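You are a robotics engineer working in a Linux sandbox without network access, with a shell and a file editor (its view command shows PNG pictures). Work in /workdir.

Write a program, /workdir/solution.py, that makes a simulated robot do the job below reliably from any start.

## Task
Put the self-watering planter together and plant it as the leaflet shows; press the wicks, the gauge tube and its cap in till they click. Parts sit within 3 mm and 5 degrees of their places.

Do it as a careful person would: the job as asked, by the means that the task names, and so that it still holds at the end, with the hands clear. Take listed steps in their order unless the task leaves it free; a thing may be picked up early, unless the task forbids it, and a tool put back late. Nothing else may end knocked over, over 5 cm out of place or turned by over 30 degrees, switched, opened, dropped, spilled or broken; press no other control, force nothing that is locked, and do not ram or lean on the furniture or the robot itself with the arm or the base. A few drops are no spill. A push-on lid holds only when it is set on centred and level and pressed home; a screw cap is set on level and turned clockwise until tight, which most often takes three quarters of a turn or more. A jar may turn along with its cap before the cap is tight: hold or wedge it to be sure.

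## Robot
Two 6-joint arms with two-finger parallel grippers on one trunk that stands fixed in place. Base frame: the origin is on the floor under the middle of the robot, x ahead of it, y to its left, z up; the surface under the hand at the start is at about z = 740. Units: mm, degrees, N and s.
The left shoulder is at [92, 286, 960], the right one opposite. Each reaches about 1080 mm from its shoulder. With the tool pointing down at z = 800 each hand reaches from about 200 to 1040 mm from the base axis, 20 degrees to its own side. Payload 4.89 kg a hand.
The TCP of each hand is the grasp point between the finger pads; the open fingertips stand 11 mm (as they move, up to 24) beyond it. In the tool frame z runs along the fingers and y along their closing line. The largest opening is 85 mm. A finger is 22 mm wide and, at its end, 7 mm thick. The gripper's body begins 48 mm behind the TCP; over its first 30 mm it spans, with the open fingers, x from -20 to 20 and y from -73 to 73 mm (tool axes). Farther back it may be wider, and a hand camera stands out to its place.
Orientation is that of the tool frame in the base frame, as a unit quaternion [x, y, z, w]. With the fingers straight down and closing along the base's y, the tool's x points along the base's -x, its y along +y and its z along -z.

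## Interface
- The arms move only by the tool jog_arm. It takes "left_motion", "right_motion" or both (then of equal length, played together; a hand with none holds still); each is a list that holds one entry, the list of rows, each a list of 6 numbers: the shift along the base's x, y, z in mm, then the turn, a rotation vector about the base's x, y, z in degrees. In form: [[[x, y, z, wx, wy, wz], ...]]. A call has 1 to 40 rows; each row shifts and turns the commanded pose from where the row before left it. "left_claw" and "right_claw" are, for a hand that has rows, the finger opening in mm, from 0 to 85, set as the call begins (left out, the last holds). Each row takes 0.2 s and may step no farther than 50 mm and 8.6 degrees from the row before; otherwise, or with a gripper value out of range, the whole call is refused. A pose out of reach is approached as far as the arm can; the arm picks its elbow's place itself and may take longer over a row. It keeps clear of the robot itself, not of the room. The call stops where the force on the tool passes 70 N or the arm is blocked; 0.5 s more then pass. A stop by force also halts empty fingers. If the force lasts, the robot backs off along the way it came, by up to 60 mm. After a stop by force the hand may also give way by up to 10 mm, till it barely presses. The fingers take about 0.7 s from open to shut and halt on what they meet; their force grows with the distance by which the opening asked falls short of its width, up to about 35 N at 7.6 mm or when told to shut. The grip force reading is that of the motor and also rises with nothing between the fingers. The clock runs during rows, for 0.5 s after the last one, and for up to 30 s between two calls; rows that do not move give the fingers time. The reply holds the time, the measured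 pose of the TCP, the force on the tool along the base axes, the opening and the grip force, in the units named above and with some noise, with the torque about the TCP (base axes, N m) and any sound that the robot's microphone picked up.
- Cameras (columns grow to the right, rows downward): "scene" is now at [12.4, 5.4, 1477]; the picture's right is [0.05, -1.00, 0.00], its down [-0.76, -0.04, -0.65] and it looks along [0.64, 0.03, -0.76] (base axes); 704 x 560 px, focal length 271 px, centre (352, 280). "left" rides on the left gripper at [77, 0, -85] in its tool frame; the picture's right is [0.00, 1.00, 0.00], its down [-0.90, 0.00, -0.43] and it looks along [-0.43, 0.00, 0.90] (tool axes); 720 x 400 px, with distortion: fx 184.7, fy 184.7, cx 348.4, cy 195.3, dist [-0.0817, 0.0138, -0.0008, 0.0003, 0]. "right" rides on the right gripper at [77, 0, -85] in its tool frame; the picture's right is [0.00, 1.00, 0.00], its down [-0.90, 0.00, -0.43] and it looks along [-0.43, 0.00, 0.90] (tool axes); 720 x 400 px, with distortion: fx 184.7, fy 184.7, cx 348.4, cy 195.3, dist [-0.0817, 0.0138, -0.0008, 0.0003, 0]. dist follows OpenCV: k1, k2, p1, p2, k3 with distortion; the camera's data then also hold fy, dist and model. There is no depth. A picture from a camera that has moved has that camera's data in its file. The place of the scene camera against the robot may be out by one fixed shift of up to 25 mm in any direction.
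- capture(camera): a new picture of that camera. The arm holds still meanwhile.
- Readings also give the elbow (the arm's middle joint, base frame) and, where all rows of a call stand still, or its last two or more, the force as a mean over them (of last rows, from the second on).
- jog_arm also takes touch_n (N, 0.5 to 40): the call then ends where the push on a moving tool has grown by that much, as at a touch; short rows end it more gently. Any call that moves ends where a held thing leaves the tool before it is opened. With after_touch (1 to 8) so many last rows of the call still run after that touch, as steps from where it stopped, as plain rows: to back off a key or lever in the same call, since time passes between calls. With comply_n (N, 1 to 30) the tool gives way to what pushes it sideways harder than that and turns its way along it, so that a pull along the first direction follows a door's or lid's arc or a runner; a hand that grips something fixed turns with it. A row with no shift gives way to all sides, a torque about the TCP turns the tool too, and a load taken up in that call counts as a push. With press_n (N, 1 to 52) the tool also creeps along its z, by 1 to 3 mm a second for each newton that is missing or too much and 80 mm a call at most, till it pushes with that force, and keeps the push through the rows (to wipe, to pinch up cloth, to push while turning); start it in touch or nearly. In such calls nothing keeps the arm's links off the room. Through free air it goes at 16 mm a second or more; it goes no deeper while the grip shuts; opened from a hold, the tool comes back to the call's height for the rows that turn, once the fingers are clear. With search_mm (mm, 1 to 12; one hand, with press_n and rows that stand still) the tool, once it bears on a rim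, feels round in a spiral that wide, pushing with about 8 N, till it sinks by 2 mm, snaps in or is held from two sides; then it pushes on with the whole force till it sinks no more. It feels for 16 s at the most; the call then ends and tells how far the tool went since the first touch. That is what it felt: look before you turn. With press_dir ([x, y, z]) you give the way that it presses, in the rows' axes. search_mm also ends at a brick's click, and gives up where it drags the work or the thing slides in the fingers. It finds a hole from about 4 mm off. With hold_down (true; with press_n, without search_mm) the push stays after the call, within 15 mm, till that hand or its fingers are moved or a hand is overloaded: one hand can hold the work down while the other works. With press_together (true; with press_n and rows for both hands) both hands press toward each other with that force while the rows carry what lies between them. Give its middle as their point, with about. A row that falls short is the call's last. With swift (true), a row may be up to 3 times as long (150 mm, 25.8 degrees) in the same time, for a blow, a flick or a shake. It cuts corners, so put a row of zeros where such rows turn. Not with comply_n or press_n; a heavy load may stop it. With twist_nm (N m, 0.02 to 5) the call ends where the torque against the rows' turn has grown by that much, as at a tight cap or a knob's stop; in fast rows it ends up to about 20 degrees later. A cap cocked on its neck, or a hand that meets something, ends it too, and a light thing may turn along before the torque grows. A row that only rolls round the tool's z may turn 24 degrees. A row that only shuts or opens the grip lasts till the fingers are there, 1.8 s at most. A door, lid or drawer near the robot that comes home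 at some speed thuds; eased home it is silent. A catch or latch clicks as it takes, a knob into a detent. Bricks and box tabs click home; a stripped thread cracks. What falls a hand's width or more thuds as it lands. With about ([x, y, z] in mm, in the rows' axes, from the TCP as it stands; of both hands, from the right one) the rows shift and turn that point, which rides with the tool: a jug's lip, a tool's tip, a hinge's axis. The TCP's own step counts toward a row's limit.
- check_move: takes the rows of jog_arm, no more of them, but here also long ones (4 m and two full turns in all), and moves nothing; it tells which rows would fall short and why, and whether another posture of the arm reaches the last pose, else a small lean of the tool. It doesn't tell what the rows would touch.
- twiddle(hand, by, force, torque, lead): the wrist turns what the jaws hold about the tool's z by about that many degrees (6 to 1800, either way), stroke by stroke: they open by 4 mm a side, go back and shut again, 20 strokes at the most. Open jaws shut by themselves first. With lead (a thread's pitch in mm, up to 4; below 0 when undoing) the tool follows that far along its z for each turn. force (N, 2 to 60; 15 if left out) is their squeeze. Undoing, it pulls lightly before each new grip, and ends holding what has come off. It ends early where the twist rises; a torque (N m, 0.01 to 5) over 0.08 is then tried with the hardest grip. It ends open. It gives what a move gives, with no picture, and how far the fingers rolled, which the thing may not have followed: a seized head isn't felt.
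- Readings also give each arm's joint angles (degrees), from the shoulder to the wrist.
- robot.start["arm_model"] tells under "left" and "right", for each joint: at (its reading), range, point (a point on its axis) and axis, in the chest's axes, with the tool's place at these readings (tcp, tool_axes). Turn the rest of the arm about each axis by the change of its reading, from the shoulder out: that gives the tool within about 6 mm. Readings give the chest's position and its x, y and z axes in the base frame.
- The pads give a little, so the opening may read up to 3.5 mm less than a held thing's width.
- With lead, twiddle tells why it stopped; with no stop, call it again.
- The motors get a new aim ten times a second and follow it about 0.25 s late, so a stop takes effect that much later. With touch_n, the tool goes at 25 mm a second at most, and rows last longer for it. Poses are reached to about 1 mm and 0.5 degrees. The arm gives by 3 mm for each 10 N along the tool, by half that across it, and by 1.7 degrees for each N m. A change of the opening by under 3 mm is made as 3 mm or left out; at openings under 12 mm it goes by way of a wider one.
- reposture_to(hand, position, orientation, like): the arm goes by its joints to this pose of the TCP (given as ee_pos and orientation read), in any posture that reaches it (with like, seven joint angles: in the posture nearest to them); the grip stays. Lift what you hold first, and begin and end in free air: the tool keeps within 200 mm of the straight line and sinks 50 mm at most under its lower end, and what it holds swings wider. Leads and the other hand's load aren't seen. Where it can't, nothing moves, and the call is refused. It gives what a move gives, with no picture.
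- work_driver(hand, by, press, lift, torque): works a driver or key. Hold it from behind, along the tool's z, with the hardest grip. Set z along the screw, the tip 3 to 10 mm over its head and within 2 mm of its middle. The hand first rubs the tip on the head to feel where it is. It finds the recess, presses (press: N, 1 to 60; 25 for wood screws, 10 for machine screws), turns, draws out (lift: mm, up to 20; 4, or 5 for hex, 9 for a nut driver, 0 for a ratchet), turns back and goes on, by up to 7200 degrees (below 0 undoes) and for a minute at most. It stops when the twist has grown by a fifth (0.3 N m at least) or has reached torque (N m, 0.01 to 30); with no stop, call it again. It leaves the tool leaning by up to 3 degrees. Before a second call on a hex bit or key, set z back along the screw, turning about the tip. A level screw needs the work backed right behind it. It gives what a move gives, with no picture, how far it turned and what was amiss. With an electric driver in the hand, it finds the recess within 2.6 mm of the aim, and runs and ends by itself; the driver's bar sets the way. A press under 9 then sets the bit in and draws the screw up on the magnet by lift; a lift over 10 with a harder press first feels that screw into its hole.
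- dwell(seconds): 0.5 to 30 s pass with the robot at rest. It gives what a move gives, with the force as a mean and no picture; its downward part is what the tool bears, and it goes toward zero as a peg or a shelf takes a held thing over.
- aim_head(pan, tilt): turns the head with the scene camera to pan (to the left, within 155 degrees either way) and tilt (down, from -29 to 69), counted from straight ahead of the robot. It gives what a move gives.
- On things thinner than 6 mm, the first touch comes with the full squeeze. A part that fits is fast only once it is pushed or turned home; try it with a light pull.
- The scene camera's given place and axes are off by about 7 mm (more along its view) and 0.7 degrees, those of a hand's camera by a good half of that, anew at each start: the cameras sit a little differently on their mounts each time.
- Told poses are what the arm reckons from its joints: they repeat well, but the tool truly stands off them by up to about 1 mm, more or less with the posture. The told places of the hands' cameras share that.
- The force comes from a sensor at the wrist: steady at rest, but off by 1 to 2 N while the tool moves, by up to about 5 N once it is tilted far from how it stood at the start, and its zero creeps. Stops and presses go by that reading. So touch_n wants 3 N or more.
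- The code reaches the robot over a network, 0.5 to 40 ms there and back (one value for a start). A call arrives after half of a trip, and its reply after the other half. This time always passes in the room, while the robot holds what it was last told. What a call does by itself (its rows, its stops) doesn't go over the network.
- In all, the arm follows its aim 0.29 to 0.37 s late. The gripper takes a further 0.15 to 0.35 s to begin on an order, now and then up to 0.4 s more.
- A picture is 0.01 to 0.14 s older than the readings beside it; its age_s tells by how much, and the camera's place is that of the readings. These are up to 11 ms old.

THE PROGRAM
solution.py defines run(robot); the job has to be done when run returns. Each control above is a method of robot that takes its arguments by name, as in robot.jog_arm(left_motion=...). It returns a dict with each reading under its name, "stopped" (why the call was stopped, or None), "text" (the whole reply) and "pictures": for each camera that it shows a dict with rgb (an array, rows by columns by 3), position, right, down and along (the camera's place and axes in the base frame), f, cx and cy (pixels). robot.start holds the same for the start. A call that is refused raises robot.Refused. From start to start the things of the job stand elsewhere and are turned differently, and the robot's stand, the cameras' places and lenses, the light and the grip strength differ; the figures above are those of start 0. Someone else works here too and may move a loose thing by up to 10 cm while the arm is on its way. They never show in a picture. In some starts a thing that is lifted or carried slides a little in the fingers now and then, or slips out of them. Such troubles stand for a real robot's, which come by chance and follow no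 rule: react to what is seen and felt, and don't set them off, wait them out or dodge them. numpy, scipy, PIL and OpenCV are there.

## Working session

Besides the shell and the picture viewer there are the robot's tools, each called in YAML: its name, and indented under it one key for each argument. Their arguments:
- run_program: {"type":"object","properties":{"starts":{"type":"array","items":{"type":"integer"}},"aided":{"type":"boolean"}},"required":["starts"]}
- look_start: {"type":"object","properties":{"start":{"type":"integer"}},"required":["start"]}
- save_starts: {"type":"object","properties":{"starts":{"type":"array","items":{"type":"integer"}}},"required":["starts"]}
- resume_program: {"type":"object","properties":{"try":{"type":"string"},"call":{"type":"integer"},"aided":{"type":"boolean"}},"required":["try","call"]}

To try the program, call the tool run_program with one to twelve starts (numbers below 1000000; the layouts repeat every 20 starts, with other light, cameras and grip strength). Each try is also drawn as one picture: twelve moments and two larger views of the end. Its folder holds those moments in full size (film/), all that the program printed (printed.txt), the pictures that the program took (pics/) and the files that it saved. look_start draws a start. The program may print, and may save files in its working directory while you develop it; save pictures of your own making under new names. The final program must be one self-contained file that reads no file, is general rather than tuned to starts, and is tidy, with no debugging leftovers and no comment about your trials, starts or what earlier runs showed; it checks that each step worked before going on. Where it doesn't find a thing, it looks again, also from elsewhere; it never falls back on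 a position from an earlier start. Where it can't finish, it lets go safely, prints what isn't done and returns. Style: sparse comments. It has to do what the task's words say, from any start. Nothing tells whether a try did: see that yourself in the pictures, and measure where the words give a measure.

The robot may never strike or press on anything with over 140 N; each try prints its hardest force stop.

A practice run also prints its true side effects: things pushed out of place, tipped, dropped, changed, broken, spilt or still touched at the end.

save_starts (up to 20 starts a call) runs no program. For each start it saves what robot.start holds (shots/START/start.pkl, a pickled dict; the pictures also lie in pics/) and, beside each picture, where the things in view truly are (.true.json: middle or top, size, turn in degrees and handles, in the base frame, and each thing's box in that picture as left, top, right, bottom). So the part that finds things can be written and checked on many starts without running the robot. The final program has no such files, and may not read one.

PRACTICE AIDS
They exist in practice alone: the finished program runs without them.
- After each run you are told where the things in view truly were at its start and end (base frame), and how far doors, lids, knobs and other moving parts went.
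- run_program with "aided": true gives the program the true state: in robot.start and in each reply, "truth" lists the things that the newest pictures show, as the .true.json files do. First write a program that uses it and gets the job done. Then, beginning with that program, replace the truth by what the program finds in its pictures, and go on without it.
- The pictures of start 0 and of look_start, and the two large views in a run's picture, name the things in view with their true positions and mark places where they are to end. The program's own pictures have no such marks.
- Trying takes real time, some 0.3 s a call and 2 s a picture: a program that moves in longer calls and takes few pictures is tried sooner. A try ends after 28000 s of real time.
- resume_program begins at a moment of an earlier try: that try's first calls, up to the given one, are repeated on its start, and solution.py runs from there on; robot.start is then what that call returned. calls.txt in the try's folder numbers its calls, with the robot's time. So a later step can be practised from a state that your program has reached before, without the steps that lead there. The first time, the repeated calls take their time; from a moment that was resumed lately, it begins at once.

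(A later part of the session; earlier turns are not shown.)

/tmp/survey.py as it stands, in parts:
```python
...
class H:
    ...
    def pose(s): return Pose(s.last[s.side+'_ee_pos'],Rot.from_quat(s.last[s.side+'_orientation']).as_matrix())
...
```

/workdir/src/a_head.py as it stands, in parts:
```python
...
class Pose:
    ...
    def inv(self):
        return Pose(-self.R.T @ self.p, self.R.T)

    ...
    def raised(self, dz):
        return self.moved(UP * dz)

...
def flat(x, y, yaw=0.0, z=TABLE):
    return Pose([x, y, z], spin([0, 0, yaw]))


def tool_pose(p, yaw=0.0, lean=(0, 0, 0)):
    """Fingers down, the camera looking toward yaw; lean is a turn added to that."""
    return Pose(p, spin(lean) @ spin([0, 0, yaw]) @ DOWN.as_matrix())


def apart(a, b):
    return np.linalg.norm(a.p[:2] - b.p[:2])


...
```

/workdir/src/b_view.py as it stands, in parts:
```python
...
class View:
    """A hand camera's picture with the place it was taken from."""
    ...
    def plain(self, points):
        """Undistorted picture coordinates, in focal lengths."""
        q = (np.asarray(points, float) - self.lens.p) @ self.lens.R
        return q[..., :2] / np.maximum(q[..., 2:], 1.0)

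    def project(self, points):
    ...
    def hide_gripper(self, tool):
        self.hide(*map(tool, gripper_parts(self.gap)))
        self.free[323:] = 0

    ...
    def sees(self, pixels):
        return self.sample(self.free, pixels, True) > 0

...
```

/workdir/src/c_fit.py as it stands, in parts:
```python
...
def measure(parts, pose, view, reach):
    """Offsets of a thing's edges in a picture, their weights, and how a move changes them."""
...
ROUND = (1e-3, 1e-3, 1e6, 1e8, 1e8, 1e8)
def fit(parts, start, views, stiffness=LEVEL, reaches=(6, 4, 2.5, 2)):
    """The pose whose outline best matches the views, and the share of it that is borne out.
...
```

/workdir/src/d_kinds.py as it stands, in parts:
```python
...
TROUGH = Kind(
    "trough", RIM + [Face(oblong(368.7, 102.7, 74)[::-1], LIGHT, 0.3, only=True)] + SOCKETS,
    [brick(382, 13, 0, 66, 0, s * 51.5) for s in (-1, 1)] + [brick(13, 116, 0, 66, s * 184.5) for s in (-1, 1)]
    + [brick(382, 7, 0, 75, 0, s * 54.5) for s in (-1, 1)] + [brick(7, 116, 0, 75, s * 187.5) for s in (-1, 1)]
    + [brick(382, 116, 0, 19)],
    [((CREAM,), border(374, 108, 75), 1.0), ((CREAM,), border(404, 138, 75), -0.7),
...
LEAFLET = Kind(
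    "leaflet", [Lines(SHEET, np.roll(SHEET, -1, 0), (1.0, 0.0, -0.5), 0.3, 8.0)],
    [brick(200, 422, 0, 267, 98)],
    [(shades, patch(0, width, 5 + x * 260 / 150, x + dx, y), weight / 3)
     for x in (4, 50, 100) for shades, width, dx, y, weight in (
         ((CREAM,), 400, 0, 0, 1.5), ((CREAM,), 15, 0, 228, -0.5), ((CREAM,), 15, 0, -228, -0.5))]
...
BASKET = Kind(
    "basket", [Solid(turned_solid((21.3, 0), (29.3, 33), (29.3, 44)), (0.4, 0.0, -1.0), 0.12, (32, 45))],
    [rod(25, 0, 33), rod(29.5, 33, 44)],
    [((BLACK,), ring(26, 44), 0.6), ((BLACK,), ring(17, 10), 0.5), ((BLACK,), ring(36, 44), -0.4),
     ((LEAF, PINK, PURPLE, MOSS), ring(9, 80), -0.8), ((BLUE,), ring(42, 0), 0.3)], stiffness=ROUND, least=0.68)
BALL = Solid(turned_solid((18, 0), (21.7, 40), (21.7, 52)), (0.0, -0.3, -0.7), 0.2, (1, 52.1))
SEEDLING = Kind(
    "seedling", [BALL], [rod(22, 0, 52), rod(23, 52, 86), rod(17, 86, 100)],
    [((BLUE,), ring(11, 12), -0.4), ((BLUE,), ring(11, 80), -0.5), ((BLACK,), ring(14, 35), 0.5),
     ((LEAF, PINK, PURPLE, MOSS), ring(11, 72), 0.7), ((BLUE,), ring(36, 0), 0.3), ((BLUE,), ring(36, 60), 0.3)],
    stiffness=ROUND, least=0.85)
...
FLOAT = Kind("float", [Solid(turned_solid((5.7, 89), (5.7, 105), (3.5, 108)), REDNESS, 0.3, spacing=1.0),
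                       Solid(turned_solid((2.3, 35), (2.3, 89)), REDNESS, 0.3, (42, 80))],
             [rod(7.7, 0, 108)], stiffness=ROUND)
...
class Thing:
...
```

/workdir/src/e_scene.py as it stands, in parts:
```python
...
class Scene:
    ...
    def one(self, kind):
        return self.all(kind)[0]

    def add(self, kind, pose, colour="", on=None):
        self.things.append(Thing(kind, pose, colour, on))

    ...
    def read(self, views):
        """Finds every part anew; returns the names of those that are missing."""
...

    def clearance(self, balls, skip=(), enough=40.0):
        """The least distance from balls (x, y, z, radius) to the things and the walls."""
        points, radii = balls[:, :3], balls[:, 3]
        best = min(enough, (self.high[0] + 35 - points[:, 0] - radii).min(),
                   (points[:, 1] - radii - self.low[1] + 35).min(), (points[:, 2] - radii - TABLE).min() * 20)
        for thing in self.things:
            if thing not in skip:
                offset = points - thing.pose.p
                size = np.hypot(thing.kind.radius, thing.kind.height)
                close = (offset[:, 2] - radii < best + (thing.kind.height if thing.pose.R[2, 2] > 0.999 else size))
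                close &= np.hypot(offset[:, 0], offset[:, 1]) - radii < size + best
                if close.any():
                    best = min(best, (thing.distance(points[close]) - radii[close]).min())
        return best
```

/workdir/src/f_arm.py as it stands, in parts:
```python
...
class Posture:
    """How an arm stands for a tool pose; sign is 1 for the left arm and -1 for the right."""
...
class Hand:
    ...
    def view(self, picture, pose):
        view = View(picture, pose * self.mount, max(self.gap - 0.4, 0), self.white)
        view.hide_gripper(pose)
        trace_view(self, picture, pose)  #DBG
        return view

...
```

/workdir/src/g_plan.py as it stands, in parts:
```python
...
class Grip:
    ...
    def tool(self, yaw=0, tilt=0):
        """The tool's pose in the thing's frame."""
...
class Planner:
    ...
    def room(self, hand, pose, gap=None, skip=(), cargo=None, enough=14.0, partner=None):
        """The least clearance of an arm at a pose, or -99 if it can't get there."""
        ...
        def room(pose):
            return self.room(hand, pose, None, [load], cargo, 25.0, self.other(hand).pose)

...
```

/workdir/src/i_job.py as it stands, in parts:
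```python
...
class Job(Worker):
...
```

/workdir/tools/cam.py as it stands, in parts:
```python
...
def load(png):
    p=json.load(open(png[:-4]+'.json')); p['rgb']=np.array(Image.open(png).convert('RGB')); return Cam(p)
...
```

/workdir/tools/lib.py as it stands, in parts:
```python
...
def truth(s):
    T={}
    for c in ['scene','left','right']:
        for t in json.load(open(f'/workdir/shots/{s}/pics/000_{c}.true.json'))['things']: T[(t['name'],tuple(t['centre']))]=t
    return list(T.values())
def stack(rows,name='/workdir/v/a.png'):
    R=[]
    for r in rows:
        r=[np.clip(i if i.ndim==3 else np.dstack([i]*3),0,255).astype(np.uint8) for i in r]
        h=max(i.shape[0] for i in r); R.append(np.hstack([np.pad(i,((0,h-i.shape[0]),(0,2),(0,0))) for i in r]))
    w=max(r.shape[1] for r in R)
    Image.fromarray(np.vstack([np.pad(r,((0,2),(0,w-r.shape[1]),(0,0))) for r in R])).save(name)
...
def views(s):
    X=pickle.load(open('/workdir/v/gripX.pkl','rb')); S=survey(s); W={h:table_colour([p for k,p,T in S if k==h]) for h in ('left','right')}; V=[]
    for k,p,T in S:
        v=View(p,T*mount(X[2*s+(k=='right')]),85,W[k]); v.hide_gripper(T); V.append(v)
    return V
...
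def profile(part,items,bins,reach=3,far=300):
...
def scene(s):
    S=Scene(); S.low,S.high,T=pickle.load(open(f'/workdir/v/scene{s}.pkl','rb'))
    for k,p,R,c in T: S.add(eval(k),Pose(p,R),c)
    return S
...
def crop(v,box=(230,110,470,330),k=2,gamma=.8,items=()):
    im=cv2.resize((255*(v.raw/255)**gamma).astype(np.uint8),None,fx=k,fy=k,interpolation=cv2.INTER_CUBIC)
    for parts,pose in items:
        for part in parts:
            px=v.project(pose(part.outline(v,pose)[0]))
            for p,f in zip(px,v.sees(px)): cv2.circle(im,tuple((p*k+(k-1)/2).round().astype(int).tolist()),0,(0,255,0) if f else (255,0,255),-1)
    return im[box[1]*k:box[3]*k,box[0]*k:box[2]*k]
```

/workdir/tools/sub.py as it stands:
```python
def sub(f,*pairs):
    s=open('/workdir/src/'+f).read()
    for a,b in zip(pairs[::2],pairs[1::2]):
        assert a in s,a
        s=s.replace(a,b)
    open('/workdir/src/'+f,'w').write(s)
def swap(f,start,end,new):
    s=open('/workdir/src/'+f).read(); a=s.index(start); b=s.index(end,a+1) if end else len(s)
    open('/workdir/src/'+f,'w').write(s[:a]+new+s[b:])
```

```bash
cd /workdir; export OMP_NUM_THREADS=1 OPENBLAS_NUM_THREADS=1
tools/lg 016_start8 all | tail -12 | cut -c1-110; echo; tools/lg 016_start9 all | awk '$1>=296 && $1<=330' | grep -v "~ [lr]\|~ view" | cut -c1-90; tools/lg 016_start5 | tail -4 | cut -c1-100;  tools/lg 016_start7 all | grep "T held" | awk '{printf "%s ", $1; for(i=5;i<=NF-2;i++) printf "%s ",$i; printf ";"}' | cut -c1-1500
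```

```text
185 ~ l [1005.3 278.4 791] err [-0.4 1 0] [-0.1 0.2 -0.1] F [-0.9 0.1 0.2] gap 48.30 t 362.20
186 ~ view 186
186 see wick q 0.63 by [-0.5 0.2 0] 0.82
187 ~ l [1005.6 277.2 766.2] err [0.6 -0.3 0] [-0.1 -0.2 0] F [-1.2 -0.3 0.3] gap 48.30 t 364.70
188 ~ l [1005.6 277.2 766.4] err [0 0 0.2] [0 0 0] F [-1.3 -0.2 0.6] gap 38.10 t 367.20
188 gap 38.10 force [-1.3 -0.2 0.6] off [-0.5 0.4 0.1]
189 ~ l [1005.8 277.1 785.9] err [0.2 -0.1 -0.5] [0 0 0] F [-0.9 0.4 -0.5] gap 38.10 t 368.80
190 ~ l [1005.7 277.1 851.6] err [-0.1 0 0.7] [0 0 0] F [-1.1 0 -0.3] gap 38.10 t 370.90
191 ! stopped in row 21 (left hand): the held thing left the tool heard: thud stopped in row 21 (left hand): t
191 ~ l [535.2 422.3 863.4] err [-1.2 0.8 12] [-0.1 -0.1 0.3] F [-1.1 -1 -0.6] gap 0.00 t 375.80
191 == end
Stopped: the left hand stopped: stopped in row 21 (left hand): the held thing left the tool; the commanded pos

297 gap 29.60 force [-0.9 -0.9 1.5] off [0.1 0.5 -0.2]
299 bring cap score 7.80 [-0.4 0.1 0] -30.09
301 held cap q 0.50 [-0.1 0 -0.3] [0 0.2 0] gap 29.60
301 see trough q 0.90 by [-0.2 0.8 0] 0.01
303 held cap q 0.45 [-0.2 0 -0.4] [0 0.2 0] gap 29.60
303 see trough q 0.83 by [-0.1 0.4 0] -0.04
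305 over [0.1 0 16] [-0.4 -0.1 -0.3] [-0.5 0 1.5]
306 lower True [0.4 -0.6 8.5] [-0.6 -1.1 1.7]
308 over [0 0.6 16.2] [0.2 -0.2 0.1] [-0.7 -0.9 1.3]
309 lower True [0.9 -0.8 7.9] [-1.1 -1.6 1.3]
311 over [0.3 0.4 16] [0.2 -0.2 0.1] [-0.8 -0.2 1]
312 lower True [0.7 -0.1 9] [-0.1 -2.6 2.2]
314 over [-0.4 0.7 15.7] [0.1 -0.2 -0.4] [-0.1 -0.7 1.3]
315 lower True [0.2 -0.4 9] [-0.3 -1.1 1.3]
317 over [-0.5 0 15.7] [0.2 -0.3 0.1] [-0.9 -0.2 0.9]
318 lower True [-0.1 -0.7 8.5] [-0.4 -0.8 0.8]
320 over [-0.4 -0.7 16.1] [0 0 0.1] [-0.6 -0.1 0.9]
321 lower True [0 -1 8.1] [0.2 -1 1.8]
323 over [0.1 -1 16.8] [0 0 0.1] [-0.7 0.2 0.7]
324 lower True [0.9 -1.1 1.4] [-0.3 -0.7 1.6]
330 ! None heard: snap
330 press True 2.60 [-4.1 2.8 22.2]
260 gap 12.00 force [0.5 -0.8 1] off [-0.4 -0.2 0.1]
262 bring float score 13.89 [0.2 0.4 0] -30.04
262 == end
Stopped: no free way for the left hand. Not done: float, cap, basket 1, basket 2, basket 3, basket 4
45 wick [0.1 -0.1 0.1] tilt 1 ;47 wick [0.6 0.2 0.6] tilt 1 ;190 deck [0.2 -0.1 0.5] tilt 0 ;192 deck [0.6 0.2 -0.6] tilt 0 ;194 deck [0.1 0.1 -0.1] tilt 0 ;238 float [0.3 0.1 -0.4] tilt 0 ;240 float [-0.3 0.4 0.4] tilt 0 ;285 basket [1.2 -0.8 -0.4] tilt 0 ;287 basket [0.3 -0.2 -0.8] tilt 0 ;304 basket [0.4 0.4 0.5] tilt 0 ;306 basket [0.2 0.3 0.5] tilt 0 ;323 basket [0.8 0.2 -0.1] tilt 0 ;325 basket [-0.2 0.7 0.6] tilt 0 ;342 basket [0.8 -0.2 0.2] tilt 0 ;344 basket [0 0 0.2] tilt 0 ;362 green seedling [-0.1 -0.3 0] tilt 0 ;364 green seedling [-0.6 -0.3 0.3] tilt 0 ;382 seedling [0 0.3 -1.7] tilt 4 ;384 seedling [0 0.6 -1.8] tilt 4 ;402 purple seedling [-1.5 0.2 0.5] tilt 1 ;404 purple seedling [-1.3 0.6 0.2] tilt 1 ;422 seedling [0.5 -0.4 -0.8] tilt 3 ;424 white seedling [0 -0.6 -0.8] tilt 2 ;442 label [0.5 0.9 -3.9] tilt 0 ;444 label [1.1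 0.5 -3.8] tilt 0 ;461 pink label [0 0.3 -0.2] tilt 0 ;463 pink label [0.2 -0.5 -0.3] tilt 0 ;480 purple label [0 -0.2 0.1] tilt 0 ;482 purple label [-0.1 -0.1 -0.4] tilt 0 ;499 white label [-0.2 0.2 0.2] tilt 1 ;501 white label [0.4 -0.2 -0.1] tilt 1 ;
```

```bash
cd /workdir; export OMP_NUM_THREADS=1 OPENBLAS_NUM_THREADS=1; cat >> tools/lib.py <<'EOF'
def load_state(run,name):
    st=pickle.load(open(glob.glob(f'/workdir/runs/{run}*/state_{name}.pkl')[0],'rb')); J=Job(FakeRobot); S=J.scene; S.low,S.high=st['low'],st['high']
    for k,p,R,c,o in st['things']: S.add(eval(k),Pose(p,R),c)
    for t,q in zip(S.things,st['things']): t.on=None if q[4] is None else S.things[q[4]]
    for h,(mp,mR,w,p,R,c) in zip(J.hands,st['hands']): h.mount,h.white,h.pose,h.claw=Pose(mp,mR),w,Pose(p,R),c
    return J
def all_views(run):
    d=sorted(glob.glob(f'/workdir/runs/{run}*'))[-1]; A=pickle.load(open(d+'/views.pkl','rb')); F=sorted(glob.glob(d+'/pics/*.png'),key=lambda f:int(os.path.basename(f).split('_')[0]))[-len(A):]
    for r,f in zip(A,F):
        if not r['things']: continue
        p=json.load(open(f[:-4]+'.json')); p['rgb']=np.array(Image.open(f).convert('RGB'))
        T=Pose(*r['pose']); v=View(p,T*Pose(*r['mount']),max(r['gap']-.4,0),r['white']); v.hide_gripper(T); v.tool=T; v.n=r['n']; v.truth=r.get('truth')
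        v.held=r['hold'] and T*Pose(*r['hold'][1:]); v.name=r['hold'] and r['hold'][0]; v.things=[Thing(eval(k),Pose(p,R),c) for k,p,R,c,o in r['things']]
        for t,q in zip(v.things,r['things']): t.on=None if q[4] is None else v.things[q[4]]
        yield v
EOF
cat > /tmp/a.py <<'EOF'
exec(open('/workdir/tools/lib.py').read())
J=load_state('016_start5','end'); h=J.hands[0]; f=J.scene.one(FLOAT); h.load=f; h.hold=h.pose.inv()*f.pose.raised(85); P=J.planner
print(h.pose.p,J.hands[1].pose.p)
goal=(flat(*J.scene.one(TROUGH).pose([150,12,0])[:2],-30,740+28)*h.hold.inv()).raised(169)
for yaw in (-30,0,30):
  goal=tool_pose(goal.p,yaw); print(goal.p,Posture(1,goal).span,P.room(h,goal,None,[f],h.hold(f.kind.cloud),25),Posture(1,goal).ok)
EOF
python /tmp/a.py
```

```text
[775.3 294.3 952.9] [ 339.7 -330.2 1089.4]
[ 673.9 -159.2 1059.9] 809.0915334398985 25 True
[ 673.9 -159.2 1059.9] 809.0915334398985 25 True
[ 673.9 -159.2 1059.9] 809.0915334398985 25 True
```

```bash
cd /workdir; export OMP_NUM_THREADS=1 OPENBLAS_NUM_THREADS=1; cat > /tmp/e.py <<'EOF'
exec(open('/workdir/tools/sub.py').read())
sub('e_scene.py','    def clearance(self','''    def presence(self, thing, view):
        """How well a picture bears a thing out; None if it isn't in plain view."""
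        corners = thing.pose(thing.kind.cloud[::len(thing.kind.cloud) // 17 + 1])
        offset = view.lens.p - corners
        distance = np.linalg.norm(offset, axis=1).min()
        if distance > 230 + 2.5 * min(thing.kind.radius, 60) or np.mean(view.sees(view.project(corners))) < 0.7:
            return None
        if np.median(np.linalg.norm(view.plain(corners), axis=1)) > 1.5:
            return None
        rays = corners + np.linspace(0.05, 0.8, 16)[:, None, None] * offset
        if any(np.mean(t.distance(rays).min(0) < 2) > 0.2 for t in self.things if t.root is not thing):
            return None
        rows = measure(thing.kind.edges, thing.pose, view, 3.5)
        return rows[:, 1].mean() if len(rows) > 20 else None

    def clearance(self''')
EOF
python /tmp/e.py; cat > /tmp/a.py <<'EOF'
exec(open('/workdir/tools/lib.py').read())
import collections
Q=collections.defaultdict(list); t0=time.time(); nv=0
for run in ['014_start1','014_start3']+[f'016_start{i}' for i in range(4,10)]:
    for v in all_views(run):
        if v.held: continue
        S=Scene(); S.things=v.things; nv+=1
        for t in S.things:
            if t.on is None and t.kind is not LEAFLET and t.pose.p[2]<742:
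                q=S.presence(t,v)
                if q is not None: Q[t.kind.name].append((round(q,2),run[-1],v.n,round(np.linalg.norm(t.pose.p-v.lens.p))))
print((time.time()-t0)/nv)
for k,a in Q.items(): a.sort(); print(k,len(a),'p10',a[len(a)//10][0],' '.join(f'{q}:{r}/{n}' for q,r,n,d in a[:16]))
EOF
python /tmp/a.py
```

```text
0.03823001092108683
parts rack 108 p10 0.74 0.54:8/39 0.6:1/124 0.61:7/105 0.63:9/64 0.66:3/59 0.69:6/39 0.7:1/256 0.72:1/312 0.72:7/103 0.73:9/120 0.74:3/298 0.74:9/274 0.75:1/331 0.75:3/236 0.75:5/141 0.75:5/258
basket 283 p10 0.64 0.0:5/165 0.0:5/230 0.0:5/256 0.0:5/258 0.01:5/65 0.01:5/232 0.21:1/81 0.26:9/190 0.29:4/103 0.36:1/214 0.37:1/152 0.39:8/83 0.41:6/60 0.43:8/144 0.44:4/61 0.47:9/186
wick 159 p10 0.82 0.0:1/124 0.0:3/191 0.72:6/60 0.74:6/64 0.74:8/39 0.75:6/104 0.77:8/126 0.78:6/139 0.79:8/144 0.8:3/123 0.8:8/65 0.81:1/122 0.81:3/105 0.81:8/61 0.82:5/169 0.82:6/102
seedling 101 p10 0.6 0.53:6/346 0.53:6/348 0.53:7/354 0.54:7/416 0.55:9/434 0.55:9/436 0.56:7/374 0.57:6/406 0.59:7/414 0.59:9/474 0.6:6/388 0.61:9/476 0.64:6/408 0.64:7/376 0.65:9/161 0.65:9/456
trough 77 p10 0.7 0.36:1/467 0.44:4/372 0.46:4/433 0.47:4/453 0.5:1/377 0.59:1/487 0.67:4/243 0.7:7/372 0.71:1/417 0.74:9/432 0.77:1/556 0.77:7/432 0.78:7/334 0.79:1/358 0.8:7/294 0.8:8/121
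deck 25 p10 0.59 0.31:8/186 0.55:8/184 0.59:4/224 0.61:7/184 0.65:1/256 0.65:3/238 0.66:3/162 0.66:4/226 0.69:7/182 0.7:5/209 0.7:9/226 0.71:1/194 0.71:9/228 0.72:6/180 0.73:3/236 0.73:6/178
label rack 45 p10 0.27 0.19:4/437 0.19:9/223 0.23:4/435 0.27:5/206 0.27:7/432 0.28:8/181 0.3:6/364 0.3:7/201 0.31:1/377 0.32:6/406 0.33:9/492 0.34:9/454 0.35:9/456 0.37:1/467 0.4:9/411 0.42:6/346
```

```bash
cd /workdir; export OMP_NUM_THREADS=1 OPENBLAS_NUM_THREADS=1; cat > /tmp/a.py <<'EOF'
exec(open('/workdir/tools/lib.py').read())
import collections
OFF={'green':(0,0,0),'pink':(1,-1,0),'purple':(0,1.4,0),'white':(.7,-.7,0)}
E=collections.defaultdict(list); items=[]; F=collections.defaultdict(list)
for run in ['014_start0','014_start1']+[f'016_start{i}' for i in (4,6,7,9)]:
    for v in all_views(run):
        T=v.truth['things'] if isinstance(v.truth,dict) else v.truth
        for t in v.things:
            if t.kind in (SEEDLING,BASKET) and t.on is None and not v.held and apart(t.pose,v.tool)<25:
                C=[q for q in T if q['name'].startswith(t.colour) and q['name'].endswith(t.kind.name)]
                q=min(C,key=lambda q:np.linalg.norm(q['centre']-t.pose.p)); c=np.array(q['centre'])-flat(0,0,q['yaw'],0)(OFF.get(t.colour,(0,0,0)))
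                p,ql=fit(t.kind.edges,t.pose,[v],ROUND); R=v.tool.R
                E[t.colour or 'basket',v.tool.p[2]>893 if t.colour else v.tool.p[2]>860].append(np.r_[((p.p-c)*[1,1,0]@R)[:2],((t.pose.p-c)*[1,1,0]@R)[:2],ql])
                if t.colour: items.append((flat(c[0],c[1]),[v]))
    # final errors
    tr=[q for q in T if 'trough' in q['name']]
for k in sorted(E): print(k,len(E[k]),np.mean(E[k],0),np.std(E[k],0))
profile(BALL,items,[0,3,10,20,30,38,44,50,53],far=330)
stack([[crop(items[i][1][0],(290,120,410,270),2,items=[([BALL],items[i][0])]) for i in range(j,j+6)] for j in (0,18)])
EOF
python /tmp/a.py
```

```text
('basket', np.False_) 24 [ 0.04 -0.2   0.13 -0.21  0.88] [0.42 0.28 0.43 0.31 0.12]
('basket', np.True_) 24 [ 0.14 -0.21  0.07 -0.14  0.94] [0.45 0.31 0.35 0.35 0.08]
('green', np.False_) 12 [-0.58 -0.04 -0.06 -0.16  0.72] [0.36 0.37 0.55 0.41 0.03]
('pink', np.False_) 12 [-0.71 -0.21  0.11 -0.22  0.53] [0.76 0.22 0.75 0.4  0.08]
('purple', np.False_) 12 [-0.7   0.05 -0.09  0.02  0.68] [0.58 0.28 0.8  0.24 0.08]
('white', np.False_) 12 [-0.9  -0.14  0.06 -0.51  0.53] [0.93 0.32 0.52 0.43 0.11]
z 0..3:                            -0.20(  83)                          
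z 3..10:                            -0.45( 335)                          
z 10..20:                            -0.49( 429)                          
z 20..30:                            -0.33( 448)                          
z 30..38:                            -0.24( 364)                          
z 38..44:                            -0.15( 469)                          
z 44..50:                            -0.12( 237)                          
z 50..53:                            -0.20( 536)   0.34( 297)  -1.59(   9)
```

View /workdir/v/a.png

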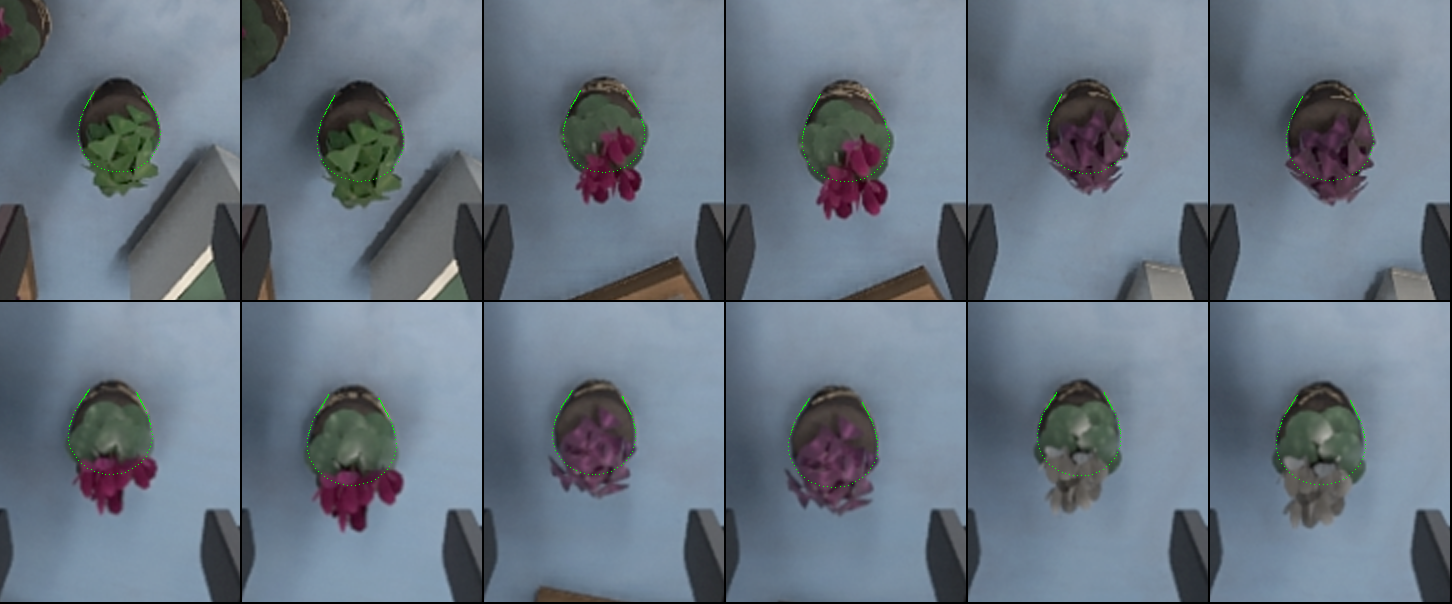

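```bash
cd /workdir; wc -l src/*.py; cat src/a_head.py src/b_view.py src/c_fit.py
```

```text
  100 src/a_head.py
  133 src/b_view.py
  141 src/c_fit.py
  225 src/d_kinds.py
  152 src/e_scene.py
  127 src/f_arm.py
  132 src/g_plan.py
  234 src/h_worker.py
   98 src/i_job.py
 1342 total
"""Assembles and plants the self-watering planter in the order of its leaflet.

Each hand camera is calibrated on its own gripper's outline. Things are found by
matching their known shapes against several pictures, and measured again from close
by before each grasp. Units: mm, degrees, N.
"""
from functools import lru_cache

import cv2
import numpy as np
from scipy.optimize import linear_sum_assignment
from scipy.spatial.transform import Rotation as Rot

TABLE = 740.0
UP = np.array([0.0, 0.0, 1.0])
DOWN = Rot.from_quat([0, 1, 0, 0])
STILL = [0.0] * 6


class Trouble(Exception):
    """A step did not work."""


def unit(v):
    v = np.asarray(v, float)
    return v / (np.linalg.norm(v, axis=-1, keepdims=True) + 1e-12)


def wrap(angle):
    return (angle + 180) % 360 - 180


def spin(rotvec):
    return Rot.from_rotvec(np.asarray(rotvec, float), degrees=True).as_matrix()


def swing(a, b):
    """The smallest turn, as a rotation vector, that takes direction a to b."""
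    axis = np.cross(a, b)
    return unit(axis) * np.degrees(np.arctan2(np.linalg.norm(axis), np.dot(a, b)))


def heading(angle):
    return np.array([np.cos(np.radians(angle)), np.sin(np.radians(angle)), 0.0])


class Pose:
    def __init__(self, p=(0, 0, 0), R=np.eye(3)):
        self.p = np.array(p, float)
        self.R = np.array(R, float)

    def __call__(self, points):
        return np.asarray(points, float) @ self.R.T + self.p

    def __mul__(self, other):
        return Pose(self(other.p), self.R @ other.R)

    def inv(self):
        return Pose(-self.R.T @ self.p, self.R.T)

    def moved(self, shift):
        return Pose(self.p + shift, self.R)

    def raised(self, dz):
        return self.moved(UP * dz)

    def turned(self, rotvec):
        return Pose(self.p, spin(rotvec) @ self.R)

    def at_height(self, z):
        return self.raised(z - self.p[2])

    @property
    def z(self):
        return self.R[:, 2]

    @property
    def yaw(self):
        return np.degrees(np.arctan2(self.R[1, 0], self.R[0, 0]))

    @property
    def tilt(self):
        return np.degrees(np.arccos(np.clip(self.R[2, 2], -1, 1)))


def flat(x, y, yaw=0.0, z=TABLE):
    return Pose([x, y, z], spin([0, 0, yaw]))


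def tool_pose(p, yaw=0.0, lean=(0, 0, 0)):
    """Fingers down, the camera looking toward yaw; lean is a turn added to that."""
    return Pose(p, spin(lean) @ spin([0, 0, yaw]) @ DOWN.as_matrix())


def apart(a, b):
    return np.linalg.norm(a.p[:2] - b.p[:2])


def turn_between(a, b):
    return Rot.from_matrix(b.R @ a.R.T).as_rotvec(degrees=True)


# ---------------------------------------------------------------- the gripper

LENS = Pose([77, 0, -85], np.array([[0, 1, 0], [-0.9025, 0, -0.4306], [-0.4306, 0, 0.9025]]).T)


def tip_reach(gap):
    """How far the fingertips stand beyond the TCP."""
    return np.sqrt(57.15 ** 2 - (gap / 2 - 5.4) ** 2) - 32.9


def box(x, y, z):
    return np.array([[a, b, c] for a in x for b in y for c in z], float)


def gripper_parts(gap):
    """Convex pieces of the gripper in the tool frame, the two pads first."""
    g, tip = gap / 2, tip_reach(gap)
    crank = (62.0 - 7 * (1 - gap / 85) ** 2, -63.5 - 23.7 * gap / 85)

    def link(a, b, half, width):
        n = unit([b[1] - a[1], a[0] - b[0]]) * half
        return np.array([[x, p[0] + s * n[0], p[1] + s * n[1]]
                         for x in (-width, width) for p in (a, b) for s in (-1, 1)])

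    half = [box((-11, 11), (g, g + 7), (tip - 38, tip)),
            box((-7.5, 7.5), (g + 6, g + 13), (tip - 42, tip - 12)),
            box((-15, 15), (g + 1, g + 30), (tip - 56, tip - 41)),
            link((g + 7.3, tip - 46), (12.7, -77), 7.5, 19.5),
            link((g + 24, tip - 50), crank, 7, 14)]
    parts = [p * [1, s, 1] for p in half for s in (1, -1)]
    return parts + [box((-12, 12), (-15, 15), (-70, -48)), box((-20, 20), (-24, 24), (-80, -58))]


# ---------------------------------------------------------------- pictures

class View:
    """A hand camera's picture with the place it was taken from."""

    def __init__(self, picture, lens, gap, white=1.0):
        self.raw = picture["rgb"].astype(np.float32)
        self.white = white
        self.lens = lens
        self.focal = np.array([picture["f"], picture.get("fy", picture["f"])])
        self.centre = np.array([picture["cx"], picture["cy"]]) - 0.5
        self.dist = np.array(picture["dist"], float)
        self.size = np.array(self.raw.shape[1::-1])
        self.gap = gap
        self.free = np.ones(self.raw.shape[:2], np.uint8)
        self.layers = {}

    def layer(self, mix):
        """A blend of the colour channels, scaled so that the table reads 1.
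        With a fourth entry it blends their logarithms, on which shade has no effect."""
        if mix not in self.layers:
            scaled = self.raw / self.white
            self.layers[mix] = ((np.log(scaled + 0.02) if mix[3:] else scaled) @ np.array(mix[:3])).astype(np.float32)
        return self.layers[mix]

    def plain(self, points):
        """Undistorted picture coordinates, in focal lengths."""
        q = (np.asarray(points, float) - self.lens.p) @ self.lens.R
        return q[..., :2] / np.maximum(q[..., 2:], 1.0)

    def project(self, points):
        n = np.clip(self.plain(points), -4, 4)
        x, y = n[..., 0], n[..., 1]
        k1, k2, p1, p2, k3 = self.dist
        r = x * x + y * y
        g = 1 + r * (k1 + r * (k2 + r * k3))
        d = np.stack([x * g + 2 * p1 * x * y + p2 * (r + 2 * x * x),
                      y * g + p1 * (r + 2 * y * y) + 2 * p2 * x * y], -1)
        return d * self.focal + self.centre

    def rays(self, pixels):
        pixels = np.asarray(pixels, float)
        n = ((pixels - self.centre) / self.focal).reshape(-1, 1, 2)
        n = cv2.undistortPointsIter(n, np.eye(3), self.dist, None, None, (3, 30, 1e-6))
        n = n.reshape(pixels.shape)
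        return np.concatenate([n, np.ones_like(n[..., :1])], -1) @ self.lens.R.T

    def on_level(self, pixels, z):
        rays = self.rays(pixels)
        return self.lens.p + rays * (z - self.lens.p[2]) / np.minimum(rays[..., 2:], -1e-3)

    def paint(self, mask, cloud, value=1):
        hull = cv2.convexHull(np.clip(self.project(cloud), -2000, 2000).round().astype(np.int32))
        cv2.fillConvexPoly(mask, hull, value)

    def hide(self, *clouds):
        mask = np.zeros_like(self.free)
        for cloud in clouds:
            self.paint(mask, cloud)
        self.free &= 1 - cv2.dilate(mask, np.ones((5, 5), np.uint8))

    def hide_gripper(self, tool):
        self.hide(*map(tool, gripper_parts(self.gap)))
        self.free[323:] = 0

    def sample(self, image, pixels, nearest=False):
        pixels = np.asarray(pixels, np.float32)
        count = pixels.size // 2
        rows = np.resize(pixels, (count // 1000 + 1, min(count + 1, 1000), 2))
        out = cv2.remap(image, rows, None, cv2.INTER_NEAREST if nearest else cv2.INTER_LINEAR)
        return out.reshape((-1,) + image.shape[2:])[:count].reshape(pixels.shape[:-1] + image.shape[2:])

    def sees(self, pixels):
        return self.sample(self.free, pixels, True) > 0

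    def edges(self, image, pixels, normals, reach, contrast):
        """Offsets along the normals to where the image falls most steeply, with weights."""
        steps = np.arange(-reach - 1.5, reach + 1.51, 0.5)
        profile = self.sample(image, pixels[:, None] + steps[:, None] * normals[:, None])
        profile = cv2.GaussianBlur(profile, (3, 5), 0, borderType=cv2.BORDER_REPLICATE)
        fall = profile[:, :-4] - profile[:, 4:]
        steps = steps[2:-2]
        best = np.argmax((fall * np.exp(-0.5 * (steps / (reach + 0.5)) ** 2))[:, 1:-1], 1) + 1
        a, b, c = (fall[np.arange(len(best)), best + k] for k in (-1, 0, 1))
        offset = steps[best] + 0.25 * np.clip((a - c) / np.minimum(a - 2 * b + c, -1e-6), -2, 2)
        weight = np.clip(b / contrast, 0, 1) ** 2 * (b >= np.maximum(a, c) - 0.02 * contrast)
        return offset, weight


def solve_step(jacobian, offset, weight, scale, stiffness=0.0, pull=0.0):
    """A robust least-squares step; stiffness ties it to pull."""
    step = np.zeros(jacobian.shape[1])
    tie = np.diag(np.broadcast_to(stiffness, step.shape) + 1e-6)
    for widen in (4, 2, 1.4, 1, 1):
        w = weight / (1 + ((offset - jacobian @ step) / (scale * widen)) ** 2) ** 2
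        step = np.linalg.solve((jacobian.T * w) @ jacobian + tie,
                               (jacobian.T * w) @ offset + tie @ np.broadcast_to(pull, step.shape))
    return step


# ---------------------------------------------------------------- matching outlines

def ring(radius, z=0.0, x=0.0, y=0.0, count=32):
    return np.array([heading(a) * radius + [x, y, z] for a in np.arange(count) * 360 / count])


def oblong(length, width, z=0.0, x=0.0, y=0.0):
    return np.array([[-1, -1, 0], [1, -1, 0], [1, 1, 0], [-1, 1, 0]]) * [length / 2, width / 2, 0] + [x, y, z]


def turned_solid(*profile, x=0.0, y=0.0):
    return np.vstack([ring(radius, z, x, y) for radius, z in profile])


def trace(starts, ends, spacing):
    """Points spread along straight pieces, and their directions."""
    counts = np.maximum(np.linalg.norm(ends - starts, axis=1) / spacing, 1).astype(int)
    piece = np.repeat(np.arange(len(counts)), counts)
    share = np.concatenate([(np.arange(n) + 0.5) / n for n in counts])
    span = (ends - starts)[piece]
    return starts[piece] + span * share[:, None], unit(span)


class Lines:
    """Edges of a thing; seen along each, the mix is higher on the left."""

    def __init__(self, starts, ends, mix, contrast, spacing=4.0):
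        self.points, self.along = trace(np.array(starts, float), np.array(ends, float), spacing)
        self.mix, self.contrast = mix, contrast

    def outline(self, view, pose):
        return self.points, self.along


class Face(Lines):
    """The border of a level face. Where its side wall shows, the wall's foot stands in,
    or nothing if there is no depth; hidden=True keeps only the other stretches."""

    def __init__(self, corners, mix, contrast, depth=0.0, only=None, spacing=4.0):
        super().__init__(corners, np.roll(corners, -1, 0), mix, contrast, spacing)
        self.depth, self.only = depth, only

    def outline(self, view, pose):
        eye = pose.inv()(view.lens.p)
        facing = np.sum(np.cross(self.along, UP) * (eye - self.points), 1) > 0
        points = self.points - np.outer(facing * self.depth, UP)
        keep = slice(None) if self.only is None else facing == self.only
        return points[keep], self.along[keep]


class Solid:
    """The silhouette of a convex body, between two heights."""

    def __init__(self, cloud, mix, contrast, span=(-1e3, 1e3), spacing=2.0):
        self.cloud, self.mix, self.contrast, self.span, self.spacing = cloud, mix, contrast, span, spacing

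    def outline(self, view, pose):
        flat_view = view.plain(pose(self.cloud)).astype(np.float32)
        hull = self.cloud[cv2.convexHull(flat_view, clockwise=True, returnPoints=False)[:, 0]]
        points, along = trace(hull, np.roll(hull, -1, 0), self.spacing)
        keep = (points[:, 2] >= self.span[0]) & (points[:, 2] <= self.span[1])
        return points[keep], along[keep]


def measure(parts, pose, view, reach):
    """Offsets of a thing's edges in a picture, their weights, and how a move changes them."""
    rows = [np.zeros((0, 8))]
    for part in parts:
        points, along = part.outline(view, pose)
        world = pose(points)
        pixels = view.project(world)
        keep = view.sees(pixels) & (np.linalg.norm(view.plain(world), axis=1) < 2.0)
        if keep.any():
            world, pixels = world[keep], pixels[keep]
            slope = np.stack([view.project(world + 0.1 * axis) - pixels for axis in np.eye(3)], 2) * 10
            tangent = unit(np.einsum("nij,nj->ni", slope, along[keep] @ pose.R.T))
            normal = np.c_[-tangent[:, 1], tangent[:, 0]]
            offset, weight = view.edges(view.layer(part.mix), pixels, normal, reach, part.contrast)
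            gain = np.einsum("nij,ni->nj", slope, normal)
            rows.append(np.c_[offset, weight, gain, np.radians(np.cross(world - pose.p, gain))])
    return np.vstack(rows)


LEVEL = (1e-3, 1e-3, 1e6, 1e8, 1e8, 1e-2)
ROUND = (1e-3, 1e-3, 1e6, 1e8, 1e8, 1e8)


def fit(parts, start, views, stiffness=LEVEL, reaches=(6, 4, 2.5, 2)):
    """The pose whose outline best matches the views, and the share of it that is borne out.
    stiffness ties the shifts and turns, in the thing's own axes, to the start."""
    pose = start
    for reach in reaches:
        rows = np.vstack([measure(parts, pose, view, reach) for view in views])
        if len(rows) < 8:
            return start, 0.0
        jacobian = np.c_[rows[:, 2:5] @ pose.R, rows[:, 5:] @ pose.R]
        back = np.r_[(start.p - pose.p) @ pose.R, turn_between(pose, start) @ pose.R]
        step = solve_step(jacobian, rows[:, 0], rows[:, 1], 0.35 * reach, stiffness, back)
        pose = pose * Pose(step[:3], spin(step[3:]))
    return pose, float(np.mean(rows[:, 1] * (abs(rows[:, 0] - jacobian @ step) < 1.2)))


LIGHT, DARK = (0.33, 0.34, 0.33), (-0.33, -0.34, -0.33)
WARM, GREEN = (1.0, 0.0, -1.0), (0.0, 0.3, -1.0)
ORANGE = (1.0, -0.3, -0.7, "log")

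# Silhouette of one half of the open gripper, as straight pieces in the tool frame.
HALF = np.array([
    [13.23, -69.21, -68.73, 13.04, -72.48, -44.41], [-10.67, -61.16, -42.51, -10.77, -58.71, -61.83],
    [18.27, -29.17, -67.39, 18.19, -38.4, -56.56], [17.71, -30.75, -47.6, 18.13, -21.52, -58.41],
    [-9.86, -42.28, 6.13, -9.52, -42.08, -23.34], [6.73, -42.25, 10.02, -6.32, -42.2, 9.87],
    [8.04, -55.27, -22.54, 7.99, -55.24, -1.89], [11.28, -14.08, -48.98, 11.27, -8.85, -48.98],
    [7.91, -65.32, -33.52, 7.94, -60.95, -31.89], [13.54, -70.59, -36.95, 12.69, -68.44, -34.89],
    [9.62, -21.03, -53.35, 9.07, -18.18, -51.19], [10.02, -46.58, 8.81, 10.32, -42.95, 8.69],
    [14.62, -53.83, -34.81, 14.29, -52.96, -31.87]]).reshape(-1, 2, 3)
SILHOUETTE = np.vstack([HALF, HALF[:, ::-1] * [1, -1, 1]])


def find_mount(pictures):
    """Where a hand camera sits on its tool, from pictures of the open gripper."""
    blend = np.percentile([p["rgb"] for p in pictures], 70, axis=0)
    view = View(dict(pictures[0], rgb=blend), Pose(), 85)
    view.free[394:] = 0
    outline = [Lines(SILHOUETTE[:, 0], SILHOUETTE[:, 1], LIGHT, 20, 1.0)]
    outline[0].points = LENS.inv()(outline[0].points)
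    outline[0].along = outline[0].along @ LENS.R
    tries = []
    for first in (12, 20, 30):
        rough, _ = fit(outline, Pose(), [view], (0.5, 0.5, 0.2, 500, 500, 500), (first, first, 12, 8, 5))
        tries.append(fit(outline, rough, [view], (0.002, 0.002, 0.002, 0.3, 0.3, 0.3), (4, 3, 2, 2)))
    error, quality = max(tries, key=lambda t: t[1])
    return LENS * error.inv(), quality


def table_colour(pictures):
    pixels = np.vstack([p["rgb"][:220:4, ::4].reshape(-1, 3) for p in pictures]).astype(np.float32)
    blueness = np.log((pixels[:, 2] + 1) / (pixels[:, 0] + 1))
    lit = pixels[:, 2] > 0.7 * np.median(pixels[:, 2])
    return np.median(pixels[lit & (blueness > np.percentile(blueness[lit], 70) - 0.15)], 0)
```

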